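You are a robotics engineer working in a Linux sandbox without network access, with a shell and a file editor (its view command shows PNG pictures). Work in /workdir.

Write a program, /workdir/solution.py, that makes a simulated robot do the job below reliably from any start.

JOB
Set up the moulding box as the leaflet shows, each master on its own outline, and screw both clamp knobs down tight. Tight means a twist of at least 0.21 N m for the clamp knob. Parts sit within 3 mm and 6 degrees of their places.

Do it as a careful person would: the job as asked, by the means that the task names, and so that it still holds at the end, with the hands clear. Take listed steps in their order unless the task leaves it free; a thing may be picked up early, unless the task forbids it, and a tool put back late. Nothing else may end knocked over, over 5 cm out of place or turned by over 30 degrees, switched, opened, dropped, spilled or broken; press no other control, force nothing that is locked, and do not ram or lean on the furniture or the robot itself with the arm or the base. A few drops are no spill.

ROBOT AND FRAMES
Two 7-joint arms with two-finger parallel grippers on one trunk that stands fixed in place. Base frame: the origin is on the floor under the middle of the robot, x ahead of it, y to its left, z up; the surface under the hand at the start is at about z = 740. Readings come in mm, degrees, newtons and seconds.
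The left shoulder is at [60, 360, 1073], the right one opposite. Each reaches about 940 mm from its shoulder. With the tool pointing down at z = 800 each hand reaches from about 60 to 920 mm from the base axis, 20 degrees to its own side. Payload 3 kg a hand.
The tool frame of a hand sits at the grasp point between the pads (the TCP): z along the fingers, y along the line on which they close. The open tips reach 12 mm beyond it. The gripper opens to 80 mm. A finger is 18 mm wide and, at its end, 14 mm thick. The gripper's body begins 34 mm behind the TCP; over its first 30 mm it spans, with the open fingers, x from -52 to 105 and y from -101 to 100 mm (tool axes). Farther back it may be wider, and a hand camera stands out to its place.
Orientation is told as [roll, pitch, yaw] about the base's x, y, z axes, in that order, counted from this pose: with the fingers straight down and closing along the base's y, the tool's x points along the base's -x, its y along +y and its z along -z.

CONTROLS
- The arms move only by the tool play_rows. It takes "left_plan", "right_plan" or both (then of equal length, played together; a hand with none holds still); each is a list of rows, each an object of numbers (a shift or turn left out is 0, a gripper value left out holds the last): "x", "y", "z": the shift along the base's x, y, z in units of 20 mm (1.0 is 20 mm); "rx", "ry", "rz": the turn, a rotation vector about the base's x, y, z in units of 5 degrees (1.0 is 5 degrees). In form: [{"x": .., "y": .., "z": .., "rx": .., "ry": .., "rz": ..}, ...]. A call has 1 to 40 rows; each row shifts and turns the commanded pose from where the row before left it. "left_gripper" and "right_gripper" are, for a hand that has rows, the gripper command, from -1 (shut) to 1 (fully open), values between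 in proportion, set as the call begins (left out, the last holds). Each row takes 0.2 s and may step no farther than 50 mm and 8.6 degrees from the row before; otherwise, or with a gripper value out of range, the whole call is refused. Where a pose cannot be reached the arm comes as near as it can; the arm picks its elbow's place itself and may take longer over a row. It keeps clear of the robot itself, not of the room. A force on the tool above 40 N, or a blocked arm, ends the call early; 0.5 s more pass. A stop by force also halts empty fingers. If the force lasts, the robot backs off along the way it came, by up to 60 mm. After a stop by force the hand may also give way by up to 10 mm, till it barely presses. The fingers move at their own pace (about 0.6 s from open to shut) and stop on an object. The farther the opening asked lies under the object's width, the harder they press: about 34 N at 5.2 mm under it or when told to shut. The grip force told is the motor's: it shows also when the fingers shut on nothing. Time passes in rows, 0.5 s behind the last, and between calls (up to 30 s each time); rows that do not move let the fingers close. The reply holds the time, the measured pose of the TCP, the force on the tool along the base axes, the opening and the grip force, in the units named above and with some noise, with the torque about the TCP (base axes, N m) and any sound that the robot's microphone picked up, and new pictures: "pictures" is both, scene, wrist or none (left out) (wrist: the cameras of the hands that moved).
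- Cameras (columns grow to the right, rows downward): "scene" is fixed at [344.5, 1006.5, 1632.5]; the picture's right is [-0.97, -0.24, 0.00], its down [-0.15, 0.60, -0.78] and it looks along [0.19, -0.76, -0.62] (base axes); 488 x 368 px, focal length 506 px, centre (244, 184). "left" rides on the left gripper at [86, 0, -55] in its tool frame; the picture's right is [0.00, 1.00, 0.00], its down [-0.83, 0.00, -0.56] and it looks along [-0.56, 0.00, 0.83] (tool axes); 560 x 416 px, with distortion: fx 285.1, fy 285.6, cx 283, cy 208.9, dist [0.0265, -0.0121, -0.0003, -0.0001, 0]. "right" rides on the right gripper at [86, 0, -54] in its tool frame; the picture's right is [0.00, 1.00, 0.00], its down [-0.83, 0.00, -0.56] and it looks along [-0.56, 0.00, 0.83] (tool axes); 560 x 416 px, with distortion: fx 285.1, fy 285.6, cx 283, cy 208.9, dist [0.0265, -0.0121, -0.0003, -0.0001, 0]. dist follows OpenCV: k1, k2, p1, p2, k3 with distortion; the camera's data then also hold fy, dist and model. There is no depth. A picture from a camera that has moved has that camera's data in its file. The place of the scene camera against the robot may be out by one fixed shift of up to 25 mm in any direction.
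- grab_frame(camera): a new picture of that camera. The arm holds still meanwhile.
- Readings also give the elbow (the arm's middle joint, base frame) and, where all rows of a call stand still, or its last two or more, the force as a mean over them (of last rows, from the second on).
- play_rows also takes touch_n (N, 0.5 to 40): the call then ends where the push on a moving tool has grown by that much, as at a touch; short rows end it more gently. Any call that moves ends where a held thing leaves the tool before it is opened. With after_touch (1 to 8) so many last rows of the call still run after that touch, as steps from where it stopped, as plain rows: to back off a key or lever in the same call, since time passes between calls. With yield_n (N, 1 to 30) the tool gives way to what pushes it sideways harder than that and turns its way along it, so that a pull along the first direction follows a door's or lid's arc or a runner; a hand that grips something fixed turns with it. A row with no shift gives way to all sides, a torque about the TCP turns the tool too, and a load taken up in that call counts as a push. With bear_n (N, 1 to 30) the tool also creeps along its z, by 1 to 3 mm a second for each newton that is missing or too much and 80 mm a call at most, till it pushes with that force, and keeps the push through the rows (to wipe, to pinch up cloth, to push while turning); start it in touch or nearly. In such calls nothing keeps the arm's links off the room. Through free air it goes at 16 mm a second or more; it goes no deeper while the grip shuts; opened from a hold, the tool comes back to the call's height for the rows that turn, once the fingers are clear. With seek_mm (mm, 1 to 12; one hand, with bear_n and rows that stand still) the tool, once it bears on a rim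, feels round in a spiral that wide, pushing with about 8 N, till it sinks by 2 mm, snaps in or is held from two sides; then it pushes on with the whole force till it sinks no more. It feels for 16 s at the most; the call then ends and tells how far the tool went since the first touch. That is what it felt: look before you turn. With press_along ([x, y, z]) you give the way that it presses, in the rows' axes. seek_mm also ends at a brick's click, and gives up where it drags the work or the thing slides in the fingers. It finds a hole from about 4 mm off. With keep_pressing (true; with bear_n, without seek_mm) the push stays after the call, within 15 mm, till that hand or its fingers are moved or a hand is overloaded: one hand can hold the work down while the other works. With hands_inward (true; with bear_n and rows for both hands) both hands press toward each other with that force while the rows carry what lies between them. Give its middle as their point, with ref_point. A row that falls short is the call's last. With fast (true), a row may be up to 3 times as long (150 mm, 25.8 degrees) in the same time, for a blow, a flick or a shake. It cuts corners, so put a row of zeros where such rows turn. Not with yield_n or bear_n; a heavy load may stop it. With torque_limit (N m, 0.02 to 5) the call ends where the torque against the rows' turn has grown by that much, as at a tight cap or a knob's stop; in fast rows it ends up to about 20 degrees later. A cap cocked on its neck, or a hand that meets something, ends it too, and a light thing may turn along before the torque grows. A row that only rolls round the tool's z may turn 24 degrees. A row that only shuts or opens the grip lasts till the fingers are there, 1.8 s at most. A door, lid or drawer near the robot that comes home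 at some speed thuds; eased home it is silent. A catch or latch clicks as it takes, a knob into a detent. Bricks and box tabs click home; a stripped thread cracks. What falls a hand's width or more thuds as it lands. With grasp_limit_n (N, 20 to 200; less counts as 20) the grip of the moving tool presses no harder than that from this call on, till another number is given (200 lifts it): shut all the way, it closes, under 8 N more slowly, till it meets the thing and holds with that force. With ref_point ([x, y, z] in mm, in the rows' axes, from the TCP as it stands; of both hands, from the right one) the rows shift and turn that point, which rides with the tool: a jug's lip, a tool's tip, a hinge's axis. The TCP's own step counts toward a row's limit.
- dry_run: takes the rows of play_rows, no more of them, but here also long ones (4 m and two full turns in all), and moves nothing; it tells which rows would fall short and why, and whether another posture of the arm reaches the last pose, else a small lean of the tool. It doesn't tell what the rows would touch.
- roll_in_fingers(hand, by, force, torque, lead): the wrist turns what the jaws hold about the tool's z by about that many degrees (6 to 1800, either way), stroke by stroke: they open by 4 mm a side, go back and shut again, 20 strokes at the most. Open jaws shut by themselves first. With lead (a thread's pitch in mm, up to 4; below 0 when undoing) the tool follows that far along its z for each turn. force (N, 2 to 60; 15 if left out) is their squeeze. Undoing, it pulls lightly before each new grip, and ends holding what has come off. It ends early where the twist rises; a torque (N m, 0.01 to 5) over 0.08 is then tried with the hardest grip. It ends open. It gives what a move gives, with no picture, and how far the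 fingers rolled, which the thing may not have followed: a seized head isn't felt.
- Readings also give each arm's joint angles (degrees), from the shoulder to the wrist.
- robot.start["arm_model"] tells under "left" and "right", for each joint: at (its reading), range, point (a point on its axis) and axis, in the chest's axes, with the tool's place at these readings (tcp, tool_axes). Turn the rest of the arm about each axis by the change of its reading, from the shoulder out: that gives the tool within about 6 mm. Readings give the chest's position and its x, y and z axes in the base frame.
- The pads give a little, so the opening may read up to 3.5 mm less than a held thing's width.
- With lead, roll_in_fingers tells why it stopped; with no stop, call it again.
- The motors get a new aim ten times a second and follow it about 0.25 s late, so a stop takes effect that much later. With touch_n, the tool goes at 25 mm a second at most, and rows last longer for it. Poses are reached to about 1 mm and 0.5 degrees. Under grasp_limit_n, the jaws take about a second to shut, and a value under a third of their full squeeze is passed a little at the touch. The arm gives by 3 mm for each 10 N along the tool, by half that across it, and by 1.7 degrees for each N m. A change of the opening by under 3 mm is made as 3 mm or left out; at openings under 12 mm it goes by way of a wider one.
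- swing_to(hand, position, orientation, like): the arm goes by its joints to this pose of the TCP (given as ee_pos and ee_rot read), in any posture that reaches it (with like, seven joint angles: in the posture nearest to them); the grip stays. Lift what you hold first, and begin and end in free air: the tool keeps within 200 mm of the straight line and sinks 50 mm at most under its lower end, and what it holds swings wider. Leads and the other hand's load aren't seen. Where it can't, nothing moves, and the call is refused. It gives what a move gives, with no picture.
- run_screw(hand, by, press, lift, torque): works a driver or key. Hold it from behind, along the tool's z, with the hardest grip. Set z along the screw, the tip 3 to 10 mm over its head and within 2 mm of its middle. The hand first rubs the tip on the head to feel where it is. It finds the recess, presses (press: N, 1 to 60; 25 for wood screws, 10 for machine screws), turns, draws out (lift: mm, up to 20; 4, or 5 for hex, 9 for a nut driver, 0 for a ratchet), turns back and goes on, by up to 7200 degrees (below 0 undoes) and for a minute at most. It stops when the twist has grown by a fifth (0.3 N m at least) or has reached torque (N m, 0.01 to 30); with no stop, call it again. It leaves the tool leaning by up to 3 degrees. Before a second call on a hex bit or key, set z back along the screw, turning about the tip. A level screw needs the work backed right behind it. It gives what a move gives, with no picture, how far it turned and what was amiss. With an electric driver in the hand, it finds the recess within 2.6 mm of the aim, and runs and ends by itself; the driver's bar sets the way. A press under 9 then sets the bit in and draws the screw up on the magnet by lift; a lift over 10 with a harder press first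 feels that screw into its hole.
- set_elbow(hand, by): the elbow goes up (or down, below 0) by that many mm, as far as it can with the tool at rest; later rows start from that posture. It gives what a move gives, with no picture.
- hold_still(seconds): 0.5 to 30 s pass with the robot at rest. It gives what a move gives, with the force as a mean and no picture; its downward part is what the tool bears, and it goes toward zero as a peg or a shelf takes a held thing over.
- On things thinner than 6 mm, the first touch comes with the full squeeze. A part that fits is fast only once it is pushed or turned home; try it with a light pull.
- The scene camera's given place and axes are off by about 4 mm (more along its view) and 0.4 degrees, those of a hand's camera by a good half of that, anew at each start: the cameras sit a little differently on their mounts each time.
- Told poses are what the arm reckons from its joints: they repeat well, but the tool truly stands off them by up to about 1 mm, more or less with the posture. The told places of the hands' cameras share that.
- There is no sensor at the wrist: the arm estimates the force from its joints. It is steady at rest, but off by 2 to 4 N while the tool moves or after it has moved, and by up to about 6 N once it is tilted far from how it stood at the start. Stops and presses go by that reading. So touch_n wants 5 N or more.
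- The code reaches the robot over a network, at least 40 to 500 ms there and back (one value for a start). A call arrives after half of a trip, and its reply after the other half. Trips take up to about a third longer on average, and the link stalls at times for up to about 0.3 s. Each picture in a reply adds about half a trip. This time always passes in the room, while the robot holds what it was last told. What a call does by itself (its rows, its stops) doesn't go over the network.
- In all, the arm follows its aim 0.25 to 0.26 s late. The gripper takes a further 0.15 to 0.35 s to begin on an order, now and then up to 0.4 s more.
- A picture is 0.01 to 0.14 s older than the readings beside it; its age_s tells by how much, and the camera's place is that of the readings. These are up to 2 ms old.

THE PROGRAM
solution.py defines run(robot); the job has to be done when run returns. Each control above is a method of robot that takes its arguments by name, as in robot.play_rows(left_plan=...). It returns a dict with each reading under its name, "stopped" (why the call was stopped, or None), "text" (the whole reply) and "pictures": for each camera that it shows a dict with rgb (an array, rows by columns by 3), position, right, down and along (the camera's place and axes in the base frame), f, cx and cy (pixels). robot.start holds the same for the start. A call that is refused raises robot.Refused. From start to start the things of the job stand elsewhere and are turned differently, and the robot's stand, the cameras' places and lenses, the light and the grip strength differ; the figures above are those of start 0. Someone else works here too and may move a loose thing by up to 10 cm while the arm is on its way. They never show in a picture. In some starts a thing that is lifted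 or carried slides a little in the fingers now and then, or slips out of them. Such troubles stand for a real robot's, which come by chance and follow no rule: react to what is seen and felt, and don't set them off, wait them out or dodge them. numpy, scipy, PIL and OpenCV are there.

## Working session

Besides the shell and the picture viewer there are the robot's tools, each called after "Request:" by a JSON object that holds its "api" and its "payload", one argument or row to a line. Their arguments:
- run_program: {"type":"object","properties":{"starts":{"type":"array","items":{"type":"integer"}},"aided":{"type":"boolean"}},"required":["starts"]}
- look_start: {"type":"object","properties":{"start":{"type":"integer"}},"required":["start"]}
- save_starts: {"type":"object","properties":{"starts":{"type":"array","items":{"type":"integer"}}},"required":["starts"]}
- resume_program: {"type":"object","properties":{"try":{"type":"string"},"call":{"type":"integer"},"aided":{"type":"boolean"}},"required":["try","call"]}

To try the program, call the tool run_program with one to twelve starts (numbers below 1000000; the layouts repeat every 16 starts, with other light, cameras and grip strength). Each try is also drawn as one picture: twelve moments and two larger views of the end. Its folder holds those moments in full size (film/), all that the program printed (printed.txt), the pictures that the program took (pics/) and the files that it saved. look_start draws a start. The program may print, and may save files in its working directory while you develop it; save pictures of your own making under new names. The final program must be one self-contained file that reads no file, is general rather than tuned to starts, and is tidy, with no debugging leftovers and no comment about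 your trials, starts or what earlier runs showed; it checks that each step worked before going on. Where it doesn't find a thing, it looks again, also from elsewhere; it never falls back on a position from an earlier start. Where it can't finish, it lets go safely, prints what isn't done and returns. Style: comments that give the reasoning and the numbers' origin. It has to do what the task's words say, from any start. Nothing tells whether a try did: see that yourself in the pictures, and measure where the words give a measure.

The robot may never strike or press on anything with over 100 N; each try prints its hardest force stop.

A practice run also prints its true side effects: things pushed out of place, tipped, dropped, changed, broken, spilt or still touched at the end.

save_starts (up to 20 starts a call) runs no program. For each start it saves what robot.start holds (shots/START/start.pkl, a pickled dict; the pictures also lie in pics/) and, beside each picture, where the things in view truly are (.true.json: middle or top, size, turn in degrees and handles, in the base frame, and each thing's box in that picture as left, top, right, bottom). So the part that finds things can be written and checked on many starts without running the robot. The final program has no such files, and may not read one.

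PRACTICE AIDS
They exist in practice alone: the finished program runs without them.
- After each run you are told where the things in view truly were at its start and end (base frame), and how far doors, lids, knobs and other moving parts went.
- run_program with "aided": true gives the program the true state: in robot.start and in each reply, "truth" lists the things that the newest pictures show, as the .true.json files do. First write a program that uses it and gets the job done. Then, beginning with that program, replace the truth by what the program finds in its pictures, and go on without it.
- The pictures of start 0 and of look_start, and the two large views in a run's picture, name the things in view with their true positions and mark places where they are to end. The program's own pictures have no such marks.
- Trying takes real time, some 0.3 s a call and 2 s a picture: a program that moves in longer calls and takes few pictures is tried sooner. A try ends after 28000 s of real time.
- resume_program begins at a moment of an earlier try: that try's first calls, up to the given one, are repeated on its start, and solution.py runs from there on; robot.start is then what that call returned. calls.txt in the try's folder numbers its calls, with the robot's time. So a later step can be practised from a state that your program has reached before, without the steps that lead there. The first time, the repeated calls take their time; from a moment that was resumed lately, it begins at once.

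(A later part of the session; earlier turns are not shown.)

```bash
cd /workdir; cat src/e_planning.py
```

```text
# ---------------------------------------------------------------- planning

Grasp = namedtuple("Grasp", "pose width cost")  # the TCP's pose in the part's frame
Plan = namedtuple("Plan", "cost arm grasp goal")  # goal: the pose in which the part is left
HOVER = 55.0  # from this high over a grasp, the camera has the part in mid-picture
WIDER_TO_TAKE, WIDER_TO_LEAVE = 12.0, 7.0
# Turns at which flat pads meet a master's outline squarely from both sides, best first.
FIRM_TURNS = {FROG: (0, 140, 45, 90, 20, 160), HEART: (30, 145, 90, 10, 42),
              BUTTERFLY: (0, 55, 125, 85)}
HANDY = np.array([540.0, 0.0])  # both arms reach this place on the table with ease


def cost_of(plan):
    return plan.cost if plan else np.inf


def hand_boxes(opening):
    """The hand as boxes (x0, x1, y0, y1, z0, z1) in the tool frame, from pictures of it."""
    boxes = [(-23, 23, -102, 102, -45, -34), (-30, 30, -103, 103, -112, -45),  # body
             (-53, -28, -20, 20, -83, -43), (28, 80, -7, 7, -100, -68),  # plug, camera's stalk
             (75, 108, -20, 20, -85, -47), (100, 117, -20, 20, -80, -56),  # camera
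             (-48, 48, -103, 98, -155, -112), (-55, 55, -55, 55, -290, -155)]  # wrist
    for inner, outer, z0, z1 in ((0, 14, -7, 12), (2, 21, -17, -7), (8, 27, -34, -17)):
        boxes += [(-10, 10, opening / 2 + inner, opening / 2 + outer, z0, z1),
                  (-10, 10, -opening / 2 - outer, -opening / 2 - inner, z0, z1)]
    return np.array(boxes, float).reshape(-1, 3, 2)


def box_distance(points, boxes):
    """The least distance from any of the points to any of the boxes."""
    if len(points) == 0:
        return np.inf
    outside = np.maximum(boxes[:, None, :, 0] - points, points - boxes[:, None, :, 1])
    return float(np.sqrt((np.maximum(outside, 0) ** 2).sum(2).min()))


def lowest(pose, opening, load=None):
    """The height of the lowest point of the hand and of its load."""
    height = pose[2, 3] + (hand_boxes(opening) * pose[2, :3, None]).min(2).sum(1).min()
    return min(height, load.carried(pose).corners[:, 2].min()) if load else height


def sag(shape):
    """How far a slide in the fingers, of some 4 mm and 8 degrees, lowers a part's far end."""
    return 4 + 0.14 * shape.radius


def on_table(shape, pose):
    """The pose raised or lowered so that the shape touches the table."""
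    return shift(z=TABLE - moved(pose, shape.corners)[:, 2].min()) @ pose


def upright(pose):
    """The pose set flat on the table."""
    return shift(*pose[:2, 3], TABLE) @ turn(z=heading(pose))


def at_rest(shape, pose):
    """The nearest pose in which the shape lies on a face, or on its rim, on the bare table."""
    up = pose[2, :3]
    if shape in WALLS or shape is STRAP or abs(up[2]) > 0.7:
        up = np.sign(up) * (np.arange(3) == np.abs(up).argmax())
    else:
        up = unit(up * (1, 1, 0))
    return on_table(shape, about(moved(pose, shape.middle), upended(pose[:3, :3] @ up)) @ pose)


def stands(thing):
    """Whether a part is upright on the table, which tells its height exactly."""
    return np.allclose(thing.pose, upright(thing.pose), atol=0.05)


class Room:
    """The things that the hand has to keep clear of, as a cloud of points."""

    def __init__(self, things):
        self.points = np.vstack([np.zeros((0, 3))]
                                + [moved(thing.pose, thing.shape.skin) for thing in things])

    def gap_to(self, thing):
        return box_distance(moved(invert(thing.pose), self.points), thing.shape.bounds[None])

    def clearance(self, arm, pose, opening, load=None):
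        """The gap between these things and the hand with its load, up to 30 mm."""
        points = self.points[self.points[:, 2] > lowest(pose, opening, load) - 30]
        points = points[np.abs(points[:, :2] - pose[:2, 3]).max(1) < 380]
        local, boxes = moved(invert(pose), points), hand_boxes(opening)
        near = ((local > boxes[..., 0].min(0) - 30) & (local < boxes[..., 1].max(0) + 30)).all(1)
        gap = min(30, box_distance(local[near], boxes))
        if len(points):  # the wrist's housing is a ball of some 65 mm
            gap = min(gap, np.linalg.norm(points - arm.posture(pose).wrist, axis=1).min() - 65)
        if load:
            gap = min(gap, box_distance(moved(invert(load.pose), local), load.shape.bounds[None]))
        return gap

    def access(self, arm, pose, opening):
        """What it costs to come straight down to a pose and to leave it; inf if it can't be."""
        column = [shift(z=height) @ pose for height in (0, 20, HOVER, 90)]
        if lowest(pose, opening) < TABLE + 1 or not all(map(arm.reaches, column[::3])):
            return np.inf
        gaps = []
        for at in column:
            gaps.append(self.clearance(arm, at, opening))
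            if gaps[-1] < 1.2:
                return np.inf
        posture = arm.posture(pose)
        across = ramp(-arm.side * arm.bearing(pose[:3, 3]), 30, 60)  # over to the other side
        failures = sum(np.less(apart(pose, other), (70, 8)).all() for other in arm.shunned)
        return (10 / min(gaps) + 4 * ramp(gaps[-1], 20, 5) + 40 / posture.slack
                + (posture.twist / 130) ** 4 + 2 * across + 6 * failures)

    def route(self, arm, goal):
        """Corners of a free way to the goal: up, across and down.

        It runs as low as it safely can, but always higher than a standing
        wall, as loose things may have been moved. Where the leaflet is in the
        way, it draws back toward the shoulder first.
        """
        def drawn_back(pose, by):
            inward = (arm.shoulder - pose[:3, 3]) * (1, 1, 0)
            return shift(*inward * min(by / length(inward), 0.35)) @ pose

        ends = (arm.pose, goal)
        hand = (arm.opening, arm.load and arm.load.carried(shift(z=sag(arm.load.shape) - 5)))
        if length((goal - arm.pose)[:2, 3]) < 8 and apart(*ends)[1] < 8:  # just up or down
            return [goal]
        needed = min(10, *(self.clearance(arm, shift(z=HOVER) @ end, *hand) - 1 for end in ends))
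        for back, level in itertools.product((0, 70, 150, 240), (56, 76, 96, 120, 170, 240)):
            high = [shift(z=max(0, TABLE + level - lowest(end, *hand))) @ end for end in ends]
            across = [high[0], *(drawn_back(at, back) for at in high if back), high[1]]
            way = itertools.chain(*(arm.line(a, b, 15) for a, b in zip(across, across[1:])))
            if all(arm.posture(at).slack > 0.5 and lowest(at, *hand) > TABLE + 50
                   and self.clearance(arm, at, *hand) > needed for at in way):
                corners = [*across, goal]
                return [b for a, b in zip([ends[0]] + corners, corners)
                        if not np.allclose(a, b)] or [goal]
        raise Trouble("there is no free way for the hand")


def pinch(shape, frame):
    """A frame moved midway between pads that close along its y, and their distance then."""
    points = moved(invert(frame), shape.edges[0])
    touched = points[np.abs(points[:, 0]) < 9, 1]
    width = 32.0 if shape is KNOB else np.ptp(touched)  # pads meet the knob's lobes
    return frame @ shift(y=(touched.min() + touched.max()) / 2), width


def seating_grasps(shape):
    """The grasps from above with which a part can be put in its seat."""
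    # Each spot: the part's turn under the hand, x along the pads, the TCP's height, a cost.
    leans = (0, 10, -10, 20, -20, 30, -30)
    if shape is LONG_WALL:
        # Taken off its middle, the notch that is nearer to the camera is in the picture.
        spots = [(yaw, x, 36, cost) for yaw in (0, 180)
                 for x, cost in ((-25, 0), (-45, 2), (25, 3), (-65, 5))]
    elif shape is END_WALL:
        # Off its middle and high up, or the hand would meet the stud beside it.
        spots = [(yaw, x, z, abs(x) / 50 + z / 10 - 4)
                 for yaw in (0, 180) for x in (0, -20, 20) for z in (40, 43)]
    elif shape is STRAP:
        spots = [(yaw, x * sign, 0, cost) for yaw, sign in ((0, 1), (180, -1))
                 for x, cost in ((2, 0), (-8, 1), (16, 2))]
    elif shape is KNOB:
        # It is turned about the tool's axis, so the hand leans no more than the pads give.
        spots, leans = [(yaw, 0, 15, 0) for yaw in range(0, 360, 60)], (0, 3, -3)
    else:
        spots = [(yaw + half, 0, 14, rank / 2) for half in (0, 180)
                 for rank, yaw in enumerate(FIRM_TURNS[shape])]
    found = []
    for yaw, x, z, cost in spots:
        frame, width = pinch(shape, turn(z=yaw) @ shift(x))
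        for lean in leans:
            # The lowest corner of the pads stays 1.6 mm over the part's underside.
            z_tips = 1.6 + 12 * np.cos(np.radians(lean)) + 10 * np.sin(np.radians(abs(lean)))
            pose = frame @ shift(z=max(z, z_tips)) @ turn(y=lean) @ DOWN
            found.append(Grasp(pose, width, cost + abs(lean) / 5 + (shape is KNOB) * abs(lean)))
    return found


def ways_to_seat(room, arms, shape, pose, wider=WIDER_TO_LEAVE):
    """The hands and grasps with which a part can be left at this pose, cheapest first."""
    ways = [Plan(grasp.cost + room.access(arm, pose @ twin @ grasp.pose, grasp.width + wider),
                 arm, grasp, pose @ twin)
            for grasp in seating_grasps(shape) for arm in arms for twin in shape.twins]
    return sorted((way for way in ways if way.cost < np.inf), key=cost_of)


def seating_plan(room, thing, ways):
    """The best of these ways, given that the part has to be taken where it is. Or None."""
    best = None
    for way in ways if tilt(thing.pose) < 25 else ():
        if way.cost + 1 >= cost_of(best):
            break
        cost = way.cost + room.access(way.arm, thing.pose @ way.grasp.pose,
                                      way.grasp.width + WIDER_TO_TAKE)
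        if cost < cost_of(best):
            best = way._replace(cost=cost)
    return best


def pinches(thing):
    """Frames on a part for the middle between the pads, with y as the closing line."""
    shape = thing.shape
    if shape in WALLS:
        out = 70 if shape is LONG_WALL else 22  # as near to an end as the notch allows
        frames = [shift(x, 0, z) for x in (0, -out, out) for z in (10, 36)]
        frames += [shift(x, y, 0) @ turn(x=90) for x in (-out, out) for y in (-3, 3)]
    elif shape is STRAP:
        frames = [shift(x, 0, z) for x in (2, -10, 20) for z in (2, 8)]
        frames += [shift(0, y, z) @ turn(z=90) for y in (-4, 4) for z in (2, 8)]
    else:
        yaws = FIRM_TURNS.get(shape, range(0, 180, 15))
        if 30 < tilt(thing.pose) < 150:  # on its edge, just one line across it is level
            level = np.degrees(np.arctan2(thing.pose[2, 1], thing.pose[2, 0]))
            yaws = [level, *(yaw for yaw in FIRM_TURNS.get(shape, ())
                             if 5 < abs(wrap(yaw - level, 180)) < 25)]
        frames = [turn(z=yaw) @ shift(z=z) for yaw in yaws
                  for z in ((8, 13) if shape is KNOB else (4, 8, 12))]
    return [pinch(shape, frame) for frame in frames]


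def next_rests(thing, frame):
    """How a part, pinched in this frame, can be stood: (its direction that is up, a cost).

    The hand can turn a part by a quarter turn at most, about the closing line.
    So a part that is upside down first goes on its edge, and a wall that lies
    flat, which the pads can take only by its edges, first goes on its end.
    """
    shape, closing = thing.shape, frame[:3, 1]
    if abs(closing[2]) < 0.5 and tilt(thing.pose) < 115:
        # A low part that is let go at a slant just falls flat.
        slants = (0,) if shape in WALLS else (0, -10, 10, -20, 20, -30, 30)
        return [(moved(spin(slant * closing), UP), abs(slant) / 6) for slant in slants]
    slants = (0,) if shape in WALLS else (0, -4, 4, -8, 8)
    return [(moved(spin(slant * closing), side * frame[:3, 0]), 8 + abs(slant) / 2)
            for side in (-1, 1) for slant in slants]


def turning_grasps(thing, as_it_lies=False):
    """Grasps with which a part can be brought nearer to upright: (grasp, what is then up)."""
    found, now_up = [], thing.pose[2, :3]
    same = [(at_rest(thing.shape, thing.pose)[2, :3], 0)]
    for frame, width in pinches(thing):
        closing, anchor = frame[:3, 1], frame[:3, 3]
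        if abs(closing @ now_up) > 0.6:
            continue
        opening = width + WIDER_TO_TAKE
        level = unit(np.cross(closing, now_up))
        # Pads that meet a master askew roll it over the table till they meet it squarely.
        askew = min((abs(wrap(yaw - heading(frame), 180))
                     for yaw in FIRM_TURNS.get(thing.shape, ())), default=0)
        for (up, cost), side, lean, depth in itertools.product(
                same if as_it_lies else next_rests(thing, frame),
                (-1, 1), range(-40, 60, 5), (2.5, 9)):
            pose = np.eye(4)
            pose[:3, :3] = np.c_[side * level, side * closing, np.cross(level, closing)]
            pose = pose @ turn(y=lean) @ DOWN
            lean_then = np.degrees(np.arccos(np.clip(-pose[:3, 2] @ up, -1, 1)))
            no_gain = up[2] < 0.8 and up @ now_up > 0.9
            if lean_then > 60 or (no_gain and not as_it_lies):
                continue
            # Start with the anchor well on the pads, then keep the hand off the table.
            pose[:3, 3] = anchor - depth * pose[:3, 2]
            rest = on_table(thing.shape, upended(up))
            for stand, margin in ((thing.pose, 1.6), (rest, 2.6)):
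                pose[:3, 3] += stand[2, :3] * max(0, TABLE + margin - lowest(stand @ pose, opening))
            x, _, z = moved(invert(pose), anchor)
            if (abs(x) < 7.5 and z < 10 and box_distance(
                    moved(invert(pose), thing.shape.skin), hand_boxes(opening + 8)) > 2):
                cost += (abs(lean) + lean_then + length(anchor - thing.shape.middle)) / 20
                cost += (x ** 2 + (z - 2.5) ** 2) / 25 + (askew / 7) ** 2
                found.append((Grasp(pose, width, cost), up))
    return sorted(found, key=lambda entry: entry[0].cost)


def from_edge(table, points):
    """How far within the table's outline the outermost of these points is."""
    points = np.atleast_2d(points)[:, :2]
    return min((points - table.min(0)).min(), (table.max(0) - points).min())


def free_spots(room, table, around):
    """Places on the table, with a cost: those around a point and with room are cheap."""
    spots = []
    for spot in itertools.product(*map(np.arange, table.min(0), table.max(0), (30, 30))):
        free = min(np.linalg.norm(room.points[:, :2] - spot, axis=1).min(), from_edge(table, spot))
        if free > 40:
            spots.append((length(spot - around[:2]) / 70 + 400 / min(free, 130), spot))
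    return sorted(spots, key=lambda entry: entry[0])


def resting_plan(room, table, arm, thing, grasp, up, around, cost_after=lambda goal: 0):
    """Where on the table this arm can best stand a part that it holds so, with `up` up."""
    shape = thing.shape
    rest = on_table(shape, upended(up))
    # Where the finger tips stand out under the part, it is let go that much higher.
    lift = max(0, TABLE + 1.5 - lowest(rest @ grasp.pose, grasp.width + WIDER_TO_TAKE))
    rest = shift(*-moved(rest, shape.middle)[:2], lift) @ rest
    plans = []
    for spot_cost, spot in free_spots(room, table, around)[:150]:
        stood = [Thing(shape, shift(*spot) @ turn(z=yaw) @ rest) for yaw in range(0, 360, 30)]
        here = [Plan(spot_cost + apart(one.pose, thing.pose)[1] / 120
                     + room.access(arm, one.pose @ grasp.pose, grasp.width + WIDER_TO_TAKE),
                     arm, grasp, one.pose)
                for one in stood if from_edge(table, one.corners) > 30 and room.gap_to(one) > 22]
        plans += sorted((plan for plan in here if plan.cost < np.inf), key=cost_of)[:4]
        if len(plans) >= 100:
            break
    # Working out what comes after is slow, so only the likeliest are followed up.
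    best = None
    for rank, plan in enumerate(sorted(plans, key=cost_of)[:40]):
        if best and (rank >= 12 or plan.cost + 4 >= best.cost):
            break
        cost = plan.cost + cost_after(plan.goal)
        if cost < cost_of(best):
            best = plan._replace(cost=cost)
    return best


def turning_plan(room, arms, thing, table, ways):
    """The best way to stand a part elsewhere, more upright, so that the work can go on.

    Where there is no room to turn it, it is first carried into the open as it lies.
    """
    def takes(part, count, as_it_lies=False):
        found = []
        for grasp, up in turning_grasps(part, as_it_lies):
            if len(found) == count and grasp.cost + 1 >= found[-1][0]:
                break
            found += [(grasp.cost + room.access(arm, part.pose @ grasp.pose,
                                                grasp.width + WIDER_TO_TAKE), arm, grasp, up)
                      for arm in arms]
            found = sorted((one for one in found if one[0] < np.inf), key=lambda one: one[0])[:count]
        return found

    def cost_after(goal):
        if tilt(goal) < 45:
            return cost_of(seating_plan(room, Thing(thing.shape, upright(goal)), ways))
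        return min((one[0] for one in takes(Thing(thing.shape, goal), 1)), default=np.inf)

    for as_it_lies in (False, True) if ways else ():
        for cost, arm, grasp, up in takes(thing, 5, as_it_lies):
            plan = resting_plan(room, table, arm, thing, grasp, up, HANDY, cost_after)
            if plan:
                return plan._replace(cost=cost + plan.cost)
    return None
```

```bash
cd /workdir; cat src/f_scene.py
```

```text
# ---------------------------------------------------------------- what is where

FOUND = 0.4  # right poses score 0.55 and more, wrong ones under 0.35
STILL_THERE = 0.55  # right poses are sharp by 0.7 and more, bare wood by under 0.45
STILL_ON_BOARD = 0.46  # on the dark board edges are fainter: 0.5 and more against under 0.4
PUSH = 110  # the task warns that someone may move a loose thing by 100 mm


class Seat(Thing):
    """A part's place in the board's frame. entry: from how high over it the part is guided."""

    def __init__(self, shape, pose, entry):
        super().__init__(shape, pose)
        self.entry, self.filled, self.checked = entry, False, False
        self.tight, self.turned = shape is not KNOB, 0.0


def leaflet_steps():
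    """The seats, step by step in the leaflet's order."""
    ends = (np.eye(4), turn(z=180))
    return (
        [Seat(shape, shift(x, 0, BOARD_TOP), 5) for shape, x in zip(MASTERS, KEY_X.values())],
        [Seat(LONG_WALL, end @ shift(0, LONG_GROOVE_Y, GROOVE_FLOOR), 6) for end in ends],
        [Seat(END_WALL, end @ shift(END_GROOVE_X, 0, GROOVE_FLOOR) @ turn(z=90), WALL_HEIGHT)
         for end in ends],
        [Seat(STRAP, end @ shift(STUD_X - STRAP_HOLE_X, 0, HEEL_TOP), STUD_TOP - HEEL_TOP)
         for end in ends],
        [Seat(KNOB, end @ shift(STUD_X, 0, KNOB_LOOSE), STUD_TOP - KNOB_LOOSE) for end in ends])


class Scene:
    """What is known of the table, and the ways of looking at it."""

    def __init__(self, robot):
        self.link = Link(robot)
        self.arms = [Arm(self.link, hand) for hand in ("left", "right")]
        self.steps = leaflet_steps()
        self.seats = list(itertools.chain(*self.steps))
        self.board = self.leaflet = None  # their poses
        self.table = None  # its outline
        self.surveyed = False
        self.board_seen = True  # whether the last picture of the board had it where it was
        self.loose = []  # the parts that lie about, where they were last seen
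        self.lost = []  # things that are no longer there, where they were last known to be
        # Each new look over the table is taken from a little elsewhere.
        self.outlooks = itertools.cycle([(0, 0), (-40, 30), (25, -30)])

    def on_board(self, but=None):
        things = [Thing(POSTS, np.eye(4))] + [seat for seat in self.seats if seat.filled]
        return [thing.carried(self.board) for thing in things if thing is not but]

    def kit(self, but=None):
        """The board and the parts that are known. Only these can hide one another."""
        things = [thing for thing in self.loose if thing is not but]
        if self.board is not None:
            things += [Thing(BOARD, self.board), *self.on_board(but)]
        return things

    def things(self, but=None):
        return self.kit(but) + ([] if self.leaflet is None else [Thing(LEAFLET, self.leaflet)])

    def clashes(self, thing):
        """Whether a good part of a thing would lie within a known one, which cannot be."""
        core = moved(thing.pose, 0.6 * thing.shape.skin + 0.4 * thing.shape.middle)
        for other in self.things():
            points, (low, high) = moved(invert(other.pose), core), other.shape.bounds.T
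            if other.shape is not POSTS and ((low < points) & (points < high)).all(1).mean() > 0.2:
                return True
        return False

    def missing(self):
        """The shapes of the parts whose whereabouts are not known."""
        shapes = [seat.shape for seat in self.seats if not seat.filled]
        for thing in self.loose + [arm.load for arm in self.arms if arm.load]:
            shapes.remove(thing.shape)
        return shapes

    def travel(self, arm, goal):
        """Take a hand to a pose by a free way, with the other hand out of the way."""
        other = self.arms[arm is self.arms[0]]
        if goal is not arm.home and max(apart(other.pose, other.home)) > 10:
            self.travel(other, other.home)
        for _ in range(2):
            arm.raise_elbow()
            if arm.move(*Room(self.things()).route(arm, goal), step=30 if arm.load else 42):
                return
            if self.link.readings["stopped"]:
                break
        arm.shunned.append(goal)
        raise Trouble(f"the {arm.hand} hand did not get where it was sent")

    def overview(self):
        """Two pictures from each hand that cover the table, from over the leaflet's 265 mm."""
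        views, (ahead, yaw) = [], next(self.outlooks)
        for arm in self.arms:
            arm.grip(80)
            for x in (660, 430):
                goal = tool_pose((x + ahead, 70 + 310 * arm.side, TABLE + 280), yaw)
                if self.leaflet is None:
                    arm.move(goal)
                else:
                    self.travel(arm, goal)
                views.append(arm.view(self.things()))
        return views

    def views_round(self, spot, height, arm=None):
        """Pictures of a spot from three sides, from as near to this height as the hand gets."""
        arm = arm or min(self.arms, key=lambda arm: length(arm.shoulder - spot))
        room, bearing, views = Room(self.things()), arm.bearing(spot), []
        if not arm.load:
            arm.grip(80)
        for yaw in (bearing - 75, bearing, bearing + 75):
            # So far behind the spot, the camera has it in the middle of the picture.
            over = spot + moved(turn(z=yaw), (45 - 0.48 * height, 0, height))
            goals = (tool_pose(over + moved(turn(z=bearing), (-back, 0, up)), yaw)
                     for back in range(0, 300, 25) for up in (0, 35, 70))
            for goal in goals:
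                if (arm.reaches(goal) and arm.posture(goal).slack > 15
                        and room.clearance(arm, goal, arm.opening, arm.load) > 20):
                    self.travel(arm, goal)
                    views.append(arm.view(self.things()))
                    break
        if not views:
            raise Trouble("there is no place to look from")
        return views

    def fit_board(self, views, pose, spreads, reaches):
        """Fit the board together with the parts seen to be on it, which hide much of it."""
        filled = [seat for seat in self.seats if seat.filled]
        riders = [seat for seat in filled if seat.checked and seat.shape is not KNOB]
        among = [Thing(POSTS, pose), *self.loose]
        among += [seat.carried(pose) for seat in filled if seat not in riders]
        among += [arm.load.carried(view.tool) for arm in self.arms if arm.load for view in views]
        return fit(views, Thing(BOARD, pose), among, spreads, reaches=reaches, riders=riders)

    def find_board(self, views):
        clears = [view.clear_of([]) for view in views]
        poses = footprint_peaks(views, clears, BOARD, self.table, 4, 3)
        if self.board is not None:  # pushed aside, it still lies the same way round
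            poses = [pose @ turn(z=180 * (apart(pose, self.board)[1] > 90))
                     for pose in [upright(self.board), *poses]]
        found = best_of(self.fit_board(views, pose, ON_A_FLAT, (10, 6, 4, 3, 2)) for pose in poses)
        print("  find board", found.pose[:3, 3].round(1), round(heading(found.pose), 1), np.round(found[1:], 2))  # DEBUG
        if found.score < FOUND / 2:  # low, as the cameras may not be calibrated yet
            raise Trouble("the board is not to be seen")
        self.board = found.pose

    def calibrate(self, arm, far_views):
        """Find the camera's true place on the hand, from the board seen from several sides.

        Only from near do the outlines tell for sure which way round the board lies.
        """
        views = self.views_round(self.board[:3, 3], 175, arm) + far_views
        model, among, results = [Thing(BOARD, np.eye(4))], self.on_board(), []
        for board in (self.board, self.board @ turn(z=180)):
            def arrange(unknowns, view):
                return (shift(*unknowns[:2]) @ board @ turn(z=unknowns[2]),
                        view.camera @ nudge(unknowns[3:]))

            # The task puts the mount's error at 2 to 3 mm and 0.25 degrees.
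            unknowns = align(views, model, among, arrange,
                             (9, 9, 9, 3, 3, 4, 0.3, 0.3, 0.3), (8, 5, 3, 2, 2))
            pose, fix = arrange(unknowns, views[0])[0], nudge(unknowns[3:])
            fixed = [view.seen_from(view.camera @ fix) for view in views]
            results.append((judge(fixed, model, pose, among), fix, fixed))
            print("  calibrate", arm.hand, unknowns.round(2), np.round(results[-1][0][1:], 2))  # DEBUG
        found, arm.fix, views = max(results, key=lambda result: result[0].score)
        if found.score < FOUND:
            raise Trouble("the board is not to be seen from near")
        self.board = found.pose
        return views

    def look_round(self):
        """Find the table, the board, the leaflet and the parts that stand upright."""
        self.board = self.leaflet = None
        for arm in self.arms:
            arm.fix = np.eye(4)
        views = self.overview()
        self.table = find_table(views)
        self.find_board(views)
        self.leaflet = find_leaflet(views, Thing(BOARD, self.board))
        views = self.calibrate(self.arms[1], views[2:]) + self.calibrate(self.arms[0], views[:2])
        self.leaflet = fit(views, Thing(LEAFLET, self.leaflet), self.kit()).pose
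        # What is found first no longer confuses the search for what stands behind it.
        # Then sharp edges alone will do too: a white wall may take on the table's colour.
        for score, sharp in ((0.75, 1), (FOUND, 0.85)):
            fits = [(shape, found) for shape in dict.fromkeys(self.missing())
                    for found in self.upright_fits(views, shape, self.table, 6)]
            for shape, found in sorted(fits, key=lambda entry: -entry[1].score):
                thing = Thing(shape, found.pose)
                if ((found.score > score or found.sharp > sharp) and shape in self.missing()
                        and not self.clashes(thing)):
                    self.loose.append(thing)
                    print("  found", score, shape.name, thing.middle.round(1), round(heading(thing.pose), 1), np.round(found[1:], 2))  # DEBUG
        self.surveyed = True
        if self.missing():  # the hands cannot keep clear of what is not known
            self.find_missing()

    def clears_for(self, views, shape, height):
        """Masks for a search: without the like-coloured things, and what may hide the part."""
        things = self.things()
        alike = [thing for thing in things if thing.shape.colour in (shape.colour, "paper")]
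        return [view.clear_of(alike) * view.clear_of(things, height) for view in views]

    def upright_fits(self, views, shape, region, count):
        """Fits at the likeliest places for a part that stands upright on the table."""
        clears, among = self.clears_for(views, shape, TABLE + shape.middle[2]), self.kit()
        guesses = [Thing(shape, pose) for pose in footprint_peaks(
            views, clears, shape, region, 2, count, lambda pose: not self.clashes(Thing(shape, pose)))]
        return [fit_upright(best_views(views, guess, among), guess, among) for guess in guesses]

    def round_about(self, thing, reach):
        """The part of the table within so far of a thing."""
        x, y, reach = *thing.middle[:2], reach + thing.shape.radius
        return np.clip(rectangle(x - reach, x + reach, y - reach, y + reach),
                       self.table.min(0) - 20, self.table.max(0) + 20)

    def find_again(self, views, thing):
        """Where a close picture has a part that was known to be here."""
        standing = stands(thing)
        spreads = ON_A_FLAT if standing else (6, 6, 0.5, 1, 1, 6)
        found = best_of((fit(views, thing, self.kit(), spreads, reaches=reaches)
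                         for reaches in ((4, 3, 2, 2), (10, 6, 4, 3, 2, 2))), "sharp")
        if standing and found.sharp < 0.9:  # a wall that was pushed lengthwise still fits fairly
            other = best_of(self.upright_fits(views, thing.shape, self.round_about(thing, PUSH), 2))
            if other.sharp > found.sharp + 0.06 and other.score > 0.6:
                return other
        return found

    def tumbled_fits(self, views, shape, spot):
        """Fits for a part that lies at this spot in whichever way, and flat on the table."""
        among = self.kit()
        views = best_views(views, Thing(shape, shift(*spot - shape.middle)), among)
        found = any_pose(views, self.clears_for(views, shape, spot[2]), shape, spot, among)
        return [found, fit(views, Thing(shape, at_rest(shape, found.pose)), among)]

    def support(self, thing):
        """How far a part hangs over the table or the nearest thing that could bear it."""
        if from_edge(self.table, thing.middle) < -20:
            return np.inf
        return min(abs(thing.corners[:, 2].min() - TABLE), Room(self.things()).gap_to(thing))

    def search(self, views, shape, region):
        """Look closely at the likeliest spots in these pictures. Tells whether the part was there."""
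        spots = []
        for height in (TABLE, TABLE + BOARD_TOP + 1, TABLE + HEEL_TOP + 1):
            for spot in colour_spots(views, self.clears_for(views, shape, height), shape, region, 2):
                if all(length(spot - other) > shape.radius for other in spots):
                    spots.append(spot)
        fits = self.upright_fits(views, shape, region, 8)
        for spot in spots:
            fits += self.tumbled_fits(views, shape, spot)
        guesses = []
        for found in sorted(fits, key=lambda found: -found.score - found.sharp):
            guess = Thing(shape, found.pose)
            new = all(length(guess.middle - other.middle) > shape.radius / 2 for other in guesses)
            if new and found.score > FOUND / 3 and self.support(guess) < 15:
                guesses.append(guess)
                print("  guess", shape.name, guess.middle.round(), "tilt", round(tilt(guess.pose)), np.round(found[1:], 2))  # DEBUG
        return any(self.examine(guess, self.views_round(guess.middle, 80 + shape.radius))
                   for guess in guesses[:3])

    def examine(self, guess, views):
        """Find in close pictures how a part lies that is about there, and note it."""
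        shape, among, room = guess.shape, self.kit(), Room(self.things())

        def worth(found):
            """Where it touches nothing else, a part can only lie flat on the table."""
            thing = Thing(shape, found.pose)
            flat = np.allclose(thing.pose, at_rest(shape, thing.pose), atol=0.05)
            likely = (0 if self.clashes(thing) else 1 if flat
                      else 0.92 if room.gap_to(thing) < 4 else 0.5)
            return found.score * right_side_up(views, thing) * likely

        fits = self.upright_fits(views, shape, self.round_about(guess, shape.radius), 1)
        fits += self.tumbled_fits(views, shape, guess.middle)
        fits += [fit(views, guess, among, ANY_WAY),
                 fit(views, Thing(shape, at_rest(shape, guess.pose)), among)]
        fits += [fit(views, seat.carried(self.board), among, ANY_WAY) for seat in self.seats
                 if seat.shape is shape and not seat.filled
                 and length(seat.carried(self.board).middle - guess.middle) < shape.radius]
        for one in sorted(fits, key=worth)[-3:]:  # DEBUG
            print("    ", moved(one.pose, shape.middle).round(1), "tilt", round(tilt(one.pose)), np.round(one[1:], 2), round(worth(one), 2))  # DEBUG
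        found = max(fits, key=worth)
        thing = Thing(shape, found.pose)
        if shape is STRAP and tilt(thing.pose) > 90:  # its two faces are alike
            thing.pose = thing.pose @ about(shape.middle, turn(x=180))
        print("  examined", shape.name, thing.middle.round(1), "tilt", round(tilt(thing.pose)), round(heading(thing.pose)), np.round(found[1:], 2), "support %.1f" % self.support(thing))  # DEBUG
        if (found.score < FOUND / 2 or found.sharp < STILL_THERE or self.support(thing) > 5
                or self.clashes(thing)):
            return False
        for seat in self.seats:
            if seat.shape is shape and not seat.filled and self.is_home(seat, thing.pose):
                seat.filled = seat.checked = True
                return True
        self.loose.append(thing)
        return True

    def is_home(self, seat, pose):
        """Whether a part at this pose is in its seat, by the task's 3 mm and 6 degrees."""
        want = seat.carried(self.board)
        off = Thing(seat.shape, pose).middle - want.middle
        if seat.shape is KNOB:  # it may be turned any way, and be anywhere on the thread
            return length(off[:2]) < 3 and abs(off[2]) < 9 and tilt(pose) < 6
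        if seat.shape in WALLS and abs(pose[2, 0]) * np.ptp(seat.shape.bounds[0]) > 2.5:
            return False  # one end is on the rim of its groove, which is 5 mm deep
        return length(off) < 3 and min(
            apart(pose, want.pose @ twin)[1] for twin in seat.shape.twins) < 6

    def find_lost(self):
        """Search for a lost part, first round where it was last."""
        thing = self.lost.pop()
        if thing.shape in self.missing():
            views = self.views_round(np.r_[thing.middle[:2], TABLE], 230)
            if not self.search(views, thing.shape, self.round_about(thing, PUSH)):
                self.find_missing()

    def find_missing(self):
        """Search all over the table for each part that is missing."""
        views = self.overview() + self.views_round(self.board[:3, 3], 230)
        for shape in self.missing():
            self.search(views, shape, self.table)
```

```bash
cd /workdir; cat src/g_job.py src/z_main.py
```

```text
# ---------------------------------------------------------------- the job

PITCH = 1.25  # of the studs' M8 thread
THREAD = 6 * 360  # the turn from where a knob rests on the thread to where it meets the strap
TWIST = 0.3  # N m: the 0.21 asked for, and a margin for the arm's estimate of it
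PATIENCE = 24  # moves and mishaps that one part may take
AWKWARD = 20  # from this cost of a plan on, it may pay to set the part down and take it anew
# Spreads in the tool's axes for a part that has stayed put in the fingers, and one that has slid.
HELD_FIRM = (1.5, 1, 0.7, 0.5, 0.7, 2)
HELD_SLID = (3, 0.7, 5, 0.7, 6, 2)
BOARD_NUDGED = (3, 3, 0.5, 0.01, 0.01, 1)
Move = namedtuple("Move", "part seat plan")  # with no seat, the part is set down on the table


class Job(Scene):
    """The handling of the parts."""

    def take(self, thing, plan):
        """Pick a part up. Tells whether it was done; if the part has shifted, it is not."""
        arm, grasp, shape = plan.arm, plan.grasp, thing.shape
        opening = grasp.width + WIDER_TO_TAKE
        self.travel(arm, shift(z=HOVER) @ thing.pose @ grasp.pose)
        arm.grip(opening)
        views = [arm.view(self.things())]
        self.loose.remove(thing)
        found = self.find_again(views, thing)
        print("take", shape.name, arm.hand, "cost", round(plan.cost, 1), "lean", round(180 - tilt(thing.pose @ grasp.pose)), (found.pose[:3, 3] - thing.pose[:3, 3]).round(1), turn_between(thing.pose, found.pose).round(1), np.round(found[1:], 2))  # DEBUG
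        # A white wall in the shade takes on the table's colour, so sharp edges alone may do.
        there = found.sharp > STILL_THERE and found.sharp + found.score > 0.75
        if there:
            shifted = np.greater(apart(found.pose, thing.pose), (8, 8)).any()
            thing.pose = found.pose
            if shifted:
                self.loose.append(thing)
                return False
        at = thing.pose @ grasp.pose
        try:
            if not there:
                raise Trouble(f"the {shape.name} is no longer where it was")
            arm.move(shift(z=35) @ at, step=12)
            if arm.feel(at) > 2.5:
                arm.shunned.append(at)
                raise Trouble(f"the fingers met something at the {shape.name}")
            arm.grip(0)
            print("  width", arm.opening, "for", round(grasp.width, 1), arm.reading("grasp_force"), (arm.pose[:3, 3] - at[:3, 3]).round(1))  # DEBUG
            # The pads give by up to 3.5 mm, and a part on its edge may roll to a narrower width.
            least = min(grasp.width - 4, grasp.width * (0.7 if tilt(thing.pose) > 30 else 1))
            if not (least < arm.opening < grasp.width + 3 and arm.reading("grasp_force") > 10):
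                arm.shunned.append(at)
                arm.grip(max(opening, arm.opening + WIDER_TO_LEAVE))
                raise Trouble(f"the fingers did not close on the {shape.name} as they should")
        except Trouble:
            self.lost.append(thing)
            arm.rise(HOVER)
            raise
        # The pads have drawn the part to the middle between them.
        held = invert(arm.pose) @ thing.pose
        arm.load = Load(shape, shift(y=-(held @ grasp.pose)[1, 3]) @ held)
        arm.rise(30, step=10)
        return True

    def look_at_load(self, arm, view):
        """See how the part sits in the fingers now. Tells whether it has slid."""
        def fit_from(slide, spreads, reaches):
            held = arm.load.carried(view.tool @ slide)
            return fit([view], held, self.kit(), spreads, view.tool, reaches)

        firm = best_of((fit_from(shift(x), HELD_FIRM, (8, 5, 3, 2, 2)) for x in (0, -1.5, 1.5)), "sharp")
        slid = best_of((fit_from(slide, HELD_SLID, (12, 8, 5, 3, 2, 2))
                        for slide in (np.eye(4), shift(z=5), turn(y=8), turn(y=-8))), "sharp")
        for name, one in (("firm", firm), ("slid", slid)):  # DEBUG
            change = invert(view.tool) @ one.pose  # DEBUG
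            print("  ", name, (moved(change, arm.load.shape.middle) - arm.load.middle).round(1), turn_between(arm.load.pose, change).round(1), np.round(one[1:], 2), arm.opening)  # DEBUG
        if slid.sharp < firm.sharp + 0.12:
            return invert(view.tool) @ firm.pose, False
        # One picture tells the distance along the line of sight poorly,
        # but it is known that a part never slides into the hand.
        held, sight = invert(view.tool) @ slid.pose, -arm.mount[:3, 3]
        inward = max(0, -(held @ invert(arm.load.taken))[2, 3])
        return shift(*sight * inward / sight[2]) @ held, True

    def look_at_board(self, view):
        """The board as this picture has it, which shares the picture's errors with the load."""
        # Its many parallel edges may be mistaken for each other, so a few starts are tried.
        found = best_of((self.fit_board([view], upright(self.board) @ shift(x), BOARD_NUDGED,
                                        (8, 5, 3, 2, 2)) for x in (0, -3, 3)), "sharp")
        print("   board", (found.pose[:3, 3] - self.board[:3, 3]).round(2), turn_between(self.board, found.pose).round(2), np.round(found[1:], 2))  # DEBUG
        if found.sharp < STILL_ON_BOARD:
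            self.board_seen = False
            raise Trouble("the board is no longer where it was")
        self.board = found.pose

    def lower_into(self, arm, seat, place):
        """Bring the held part down into a place on the board. Tells whether it went in."""
        def aim(height):
            return shift(z=height) @ self.board @ place @ invert(held)

        # A first look from over the studs, a second from as low as they hide nothing.
        held, over_studs = arm.load.pose, STUD_TOP + 6 + sag(seat.shape) - place[2, 3]
        for height in (max(over_studs, seat.entry + 30), max(seat.entry + 12, 42)):
            self.travel(arm, aim(height))
            view = arm.view(self.things())
            held, has_slid = self.look_at_load(arm, view)
            if has_slid:
                arm.load.pose = held
            self.look_at_board(view)
            if has_slid and not (arm.reaches(aim(0)) and Room(self.things()).clearance(
                    arm, aim(1), arm.opening + WIDER_TO_LEAVE) > 0):
                raise Trouble(f"the {seat.shape.name} sits askew in the fingers")
        arm.move(aim(seat.entry + 12), step=12)
        arm.move(aim(seat.entry + 4), step=3)
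        # What misses its key, groove or stud stays 4 mm high or more, and a wall with one end
        # on the rim half of that. The arm tells heights to 0.4 mm unless the part has slid;
        # the pictures tell them in any case, but only to 1.5 mm.
        down = (upright(self.board) @ place @ invert(arm.load.taken))[2, 3]
        low_enough = max(down + 1.5, aim(2)[2, 3])
        arm.feel(aim(min(0, down - aim(0)[2, 3]) - 5))
        print("   stopped", (arm.pose[:3, 3] - aim(0)[:3, 3]).round(2), "high %.1f" % (arm.pose[2, 3] - down))  # DEBUG
        is_wall, along = seat.shape in WALLS, (self.board @ place)[:3, 0]
        for slide in (0, 3.5, -7, 0) if is_wall else (0, 0):
            if arm.pose[2, 3] > (down + 0.9 if is_wall else low_enough):
                arm.rub(slide * along)
                print("   RUB", slide, (arm.pose[:3, 3] - aim(0)[:3, 3]).round(2), "high %.1f" % (arm.pose[2, 3] - down), self.link.readings["stopped"])  # DEBUG
        return arm.pose[2, 3] < low_enough

    def put_in(self, arm, seat, goal):
        """Seat the held part, let go of it and see that it is in."""
        place = invert(self.board) @ goal
        if not any(self.lower_into(arm, seat, place) for _ in range(2)):
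            raise Trouble(f"the {seat.shape.name} does not go in")
        arm.load, seat.filled, seat.pose = None, True, place
        arm.grip(arm.opening + WIDER_TO_LEAVE + 1)
        arm.rise(HOVER)
        view = arm.view(self.things())
        self.look_at_board(view)
        seat.checked = self.sits([view], seat)

    def sits(self, views, seat):
        """Whether these pictures show a seat's part in it."""
        want = seat.carried(self.board)
        yaws = (0, 20, 40) if seat.shape is KNOB else (0,)
        found = best_of((fit(views, Thing(seat.shape, want.pose @ turn(z=yaw)), self.kit(but=seat),
                             (2, 2, 1.5, 1.5, 1.5, 10 if seat.shape is KNOB else 3))
                         for yaw in yaws), "sharp")
        print("   placed", seat.shape.name, (moved(found.pose, seat.shape.middle) - want.middle).round(2), (want.pose[:3, :3].T @ turn_between(want.pose, found.pose)).round(1), np.round(found[1:], 2))  # DEBUG
        return found.sharp > STILL_ON_BOARD and self.is_home(seat, found.pose)

    def inspect(self, seats, arm=None):
        """Look at the board from three sides, and see that these seats' parts are in place."""
        alone = len(seats) == 1 and self.board_seen
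        spot = seats[0].carried(self.board).middle if alone else self.board[:3, 3]
        views = self.views_round(spot, 70 + seats[0].shape.radius if alone else 210, arm)
        found = self.fit_board(views, upright(self.board), ON_A_FLAT, (10, 6, 4, 3, 2))
        self.board_seen = found.sharp > STILL_ON_BOARD
        if self.board_seen:
            self.board = found.pose
        elif alone:
            raise Trouble("the board is no longer where it was")
        else:
            self.find_board(views)
            self.board_seen = True
        # What is out of place may hide the parts under it, so those are judged another time.
        for seat in reversed(seats):
            seat.checked = self.sits(views, seat)
            if not seat.checked:
                seat.filled = False
                self.lost.append(seat.carried(self.board))
                raise Trouble(f"the {seat.shape.name} is not in its place")

    def let_go(self, arm):
        """Lower the held part till it touches, and open the fingers."""
        arm.feel(shift(z=TABLE - 15 - lowest(arm.pose, arm.opening, arm.load)) @ arm.pose)
        thing, arm.load = arm.load.carried(arm.pose), None
        print("  set down", thing.shape.name, thing.middle.round(1), "low %.1f" % (thing.corners[:, 2].min() - TABLE), "tilt", round(tilt(thing.pose)))  # DEBUG
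        self.loose.append(thing)
        arm.grip(arm.opening + WIDER_TO_TAKE)
        arm.rise(max(HOVER, thing.corners[:, 2].max() + 25 - lowest(arm.pose, arm.opening)))
        return thing

    def set_down(self, arm, goal):
        """Stand the held part on the table at this pose."""
        shape = arm.load.shape
        self.travel(arm, shift(z=40) @ goal @ invert(arm.load.pose))
        arm.load.pose = self.look_at_load(arm, arm.view(self.things()))[0]
        at = goal @ invert(arm.load.pose)
        arm.move(shift(z=max(20, TABLE + 20 - lowest(at, arm.opening))) @ at, step=8)
        thing = self.let_go(arm)
        if tilt(thing.pose) < 4:
            thing.pose = upright(thing.pose)
            return
        views = self.views_round(thing.middle, 80 + shape.radius)
        self.loose.remove(thing)
        if not self.examine(thing, views):
            self.lost.append(thing)
            raise Trouble(f"the {shape.name} did not stay where it was set down")

    def put_aside(self, arm):
        """Set down, as it is and anywhere, a part that could not be seated."""
        room, grasp = Room(self.things()), Grasp(invert(arm.load.pose), arm.opening, 0)
        now = arm.load.carried(arm.pose)
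        for up in [UP] * bool(tilt(now.pose) < 30) + [now.pose[2, :3]]:
            plan = resting_plan(room, self.table, arm, now, grasp, up, now.middle)
            if plan:
                return self.set_down(arm, plan.goal)
        raise Trouble(f"there is no place for the {now.shape.name}")

    def tighten(self, seat):
        """Screw down a knob that sits on its stud."""
        ways = ways_to_seat(Room(self.things(but=seat)), self.arms, KNOB, self.board @ seat.pose,
                            WIDER_TO_TAKE)
        if not ways:
            raise NotFound("no hand can turn the clamp knob")
        _, arm, grasp, goal = ways[0]
        seat.pose = invert(self.board) @ goal
        self.travel(arm, shift(z=HOVER) @ goal @ grasp.pose)
        arm.grip(grasp.width + WIDER_TO_TAKE)
        self.look_at_board(arm.view(self.things()))
        # 2 mm higher than for a lift: finger tips that brushed the strap would turn it.
        grip = shift(z=2) @ grasp.pose
        arm.move(shift(z=30) @ self.board @ seat.pose @ grip, step=12)
        if arm.feel(self.board @ seat.pose @ grip) > 2.5:
            arm.rise(HOVER)
            raise Trouble("the fingers met something at the clamp knob")
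        # The hand drifts as it rolls, so the thread is done in three goes, with the hand
        # centred after each. The knob is tight when the torque stops two goes in a row.
        stops = 0
        for _ in range(5):
            reply = self.link.call("roll_in_fingers", hand=arm.hand, by=0.37 * THREAD, force=20,
                                   torque=TWIST, lead=PITCH)
            seat.turned += abs(reply["fingers rolled"])
            seat.pose[2, 3] = max(KNOB_TIGHT, KNOB_LOOSE - seat.turned * PITCH / 360)
            stops = stops + 1 if "torque asked" in (reply["stopped"] or "") else 0
            drift = (arm.pose - self.board @ seat.pose @ grip)[:3, 3]
            print("   rolled", reply["fingers rolled"], drift.round(2), reply["stopped"])  # DEBUG
            if stops == 2 or (reply["stopped"] and not stops):
                break
            arm.move(shift(*-drift) @ arm.pose, step=3)
        arm.rise(HOVER)
        if stops < 2 or seat.turned < THREAD / 2:
            raise Trouble("the clamp knob did not come tight")
        seat.pose[2, 3], seat.tight = KNOB_TIGHT, True

    def best_move(self, parts, due):
        """The best thing to do with one of these parts, while these seats are due. Or None."""
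        rooms = {part: Room(self.things(but=part)) for part in parts}
        ways = {(part, seat): ways_to_seat(room, self.arms, seat.shape, self.board @ seat.pose)
                for part, room in rooms.items()
                for seat in self.seats if seat.shape is part.shape and not seat.filled}
        moves = [Move(part, seat, seating_plan(rooms[part], part, ways[part, seat]))
                 for part, seat in ways if seat in due]

        def cost_with_twin(move):
            twin = [cost_of(plan) for part, seat, plan in moves if part.shape is move.part.shape
                    and part is not move.part and seat is not move.seat]
            return cost_of(move.plan) + 0.9 * min([*twin, 2 * AWKWARD])

        best = min(moves, key=cost_with_twin, default=Move(None, None, None))
        for part in parts if cost_of(best.plan) > AWKWARD else ():
            onward = sorted((way for pair in ways if pair[0] is part for way in ways[pair]), key=cost_of)
            detour = turning_plan(rooms[part], self.arms, part, self.table, onward)
            print("  detour", part.shape.name, round(cost_of(detour), 1), "direct", round(cost_of(best.plan), 1))  # DEBUG
            if cost_of(detour) < cost_of(best.plan):
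                return Move(part, None, detour)
        return best if best.plan else None

    def fill_one(self, due):
        """Fill one of these seats, or else come nearer to that."""
        def at_hand():
            return [part for part in self.loose if any(part.shape is seat.shape for seat in due)]

        if not at_hand():
            self.find_missing()
            if not at_hand():
                raise NotFound(f"the {due[0].shape.name} is not to be found")
            return
        # What has fallen on the board is in the way of the others, whether it is due or not.
        plate = Room([Thing(BOARD, self.board)])
        fallen = [part for part in self.loose if not stands(part) and plate.gap_to(part) < 4]
        move = self.best_move(fallen, due) or self.best_move(at_hand(), due)
        if not move:
            part = at_hand()[0]
            self.loose.remove(part)
            self.lost.append(part)  # perhaps it lies otherwise than it seemed to
            raise NotFound(f"no hand can get at the {part.shape.name}")
        if self.take(move.part, move.plan):
            if move.seat:
                self.put_in(move.plan.arm, move.seat, move.plan.goal)
            else:
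                self.set_down(move.plan.arm, move.plan.goal)

    def undone(self):
        return [seat for seat in self.seats if not (seat.filled and seat.tight)]

    def advance(self):
        """Do the next thing that is to be done. Tells whether all is done and seen to be."""
        holder = next((arm for arm in self.arms if arm.load), None)
        step = next((step for step in self.steps if set(step) & set(self.undone())), [])
        filled = [seat for seat in self.seats if seat.filled]
        unchecked = [seat for seat in filled if not seat.checked]
        unscrewed = [seat for seat in step if seat.filled and not seat.tight]
        if not self.surveyed:
            self.look_round()
        elif not self.board_seen:
            self.inspect([] if holder else filled, holder)
        elif holder:
            self.put_aside(holder)
        elif self.lost:
            self.find_lost()
        elif unchecked:
            self.inspect(unchecked)
        elif unscrewed:
            self.tighten(unscrewed[0])
        elif step:
            self.fill_one([seat for seat in step if not seat.filled])
        else:
            self.inspect(self.seats)
            return True
        return False

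    def clear_away(self):
        """Set down what a hand still holds, at worst where it is, and take both hands clear."""
        for arm in self.arms:
            for set_down in (self.put_aside, self.let_go):
                try:
                    if arm.load:
                        set_down(arm)
                    self.travel(arm, arm.home)
                    break
                except Trouble as trouble:
                    print(f"Trouble: {trouble}.")

    def do(self):
        fewest, patience, done = len(self.seats), PATIENCE, False
        while not done and patience > 0:
            patience -= 1
            try:
                done = self.advance()
            except Trouble as trouble:
                print(f"Trouble: {trouble}.")
                for seat in self.seats:  # a mishap may have knocked what was in place
                    seat.checked = False
                if isinstance(trouble, Dropped):
                    self.lost.append(trouble.thing)
                if isinstance(trouble, NotFound):
                    patience -= PATIENCE // 4
            if len(self.undone()) < fewest:
                fewest, patience = len(self.undone()), PATIENCE
        self.clear_away()
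        for seat in self.undone():
            print(f"Not done: one {seat.shape.name} is not {'tight' if seat.filled else 'in place'}.")
def run(robot):
    Job(robot).do()
```

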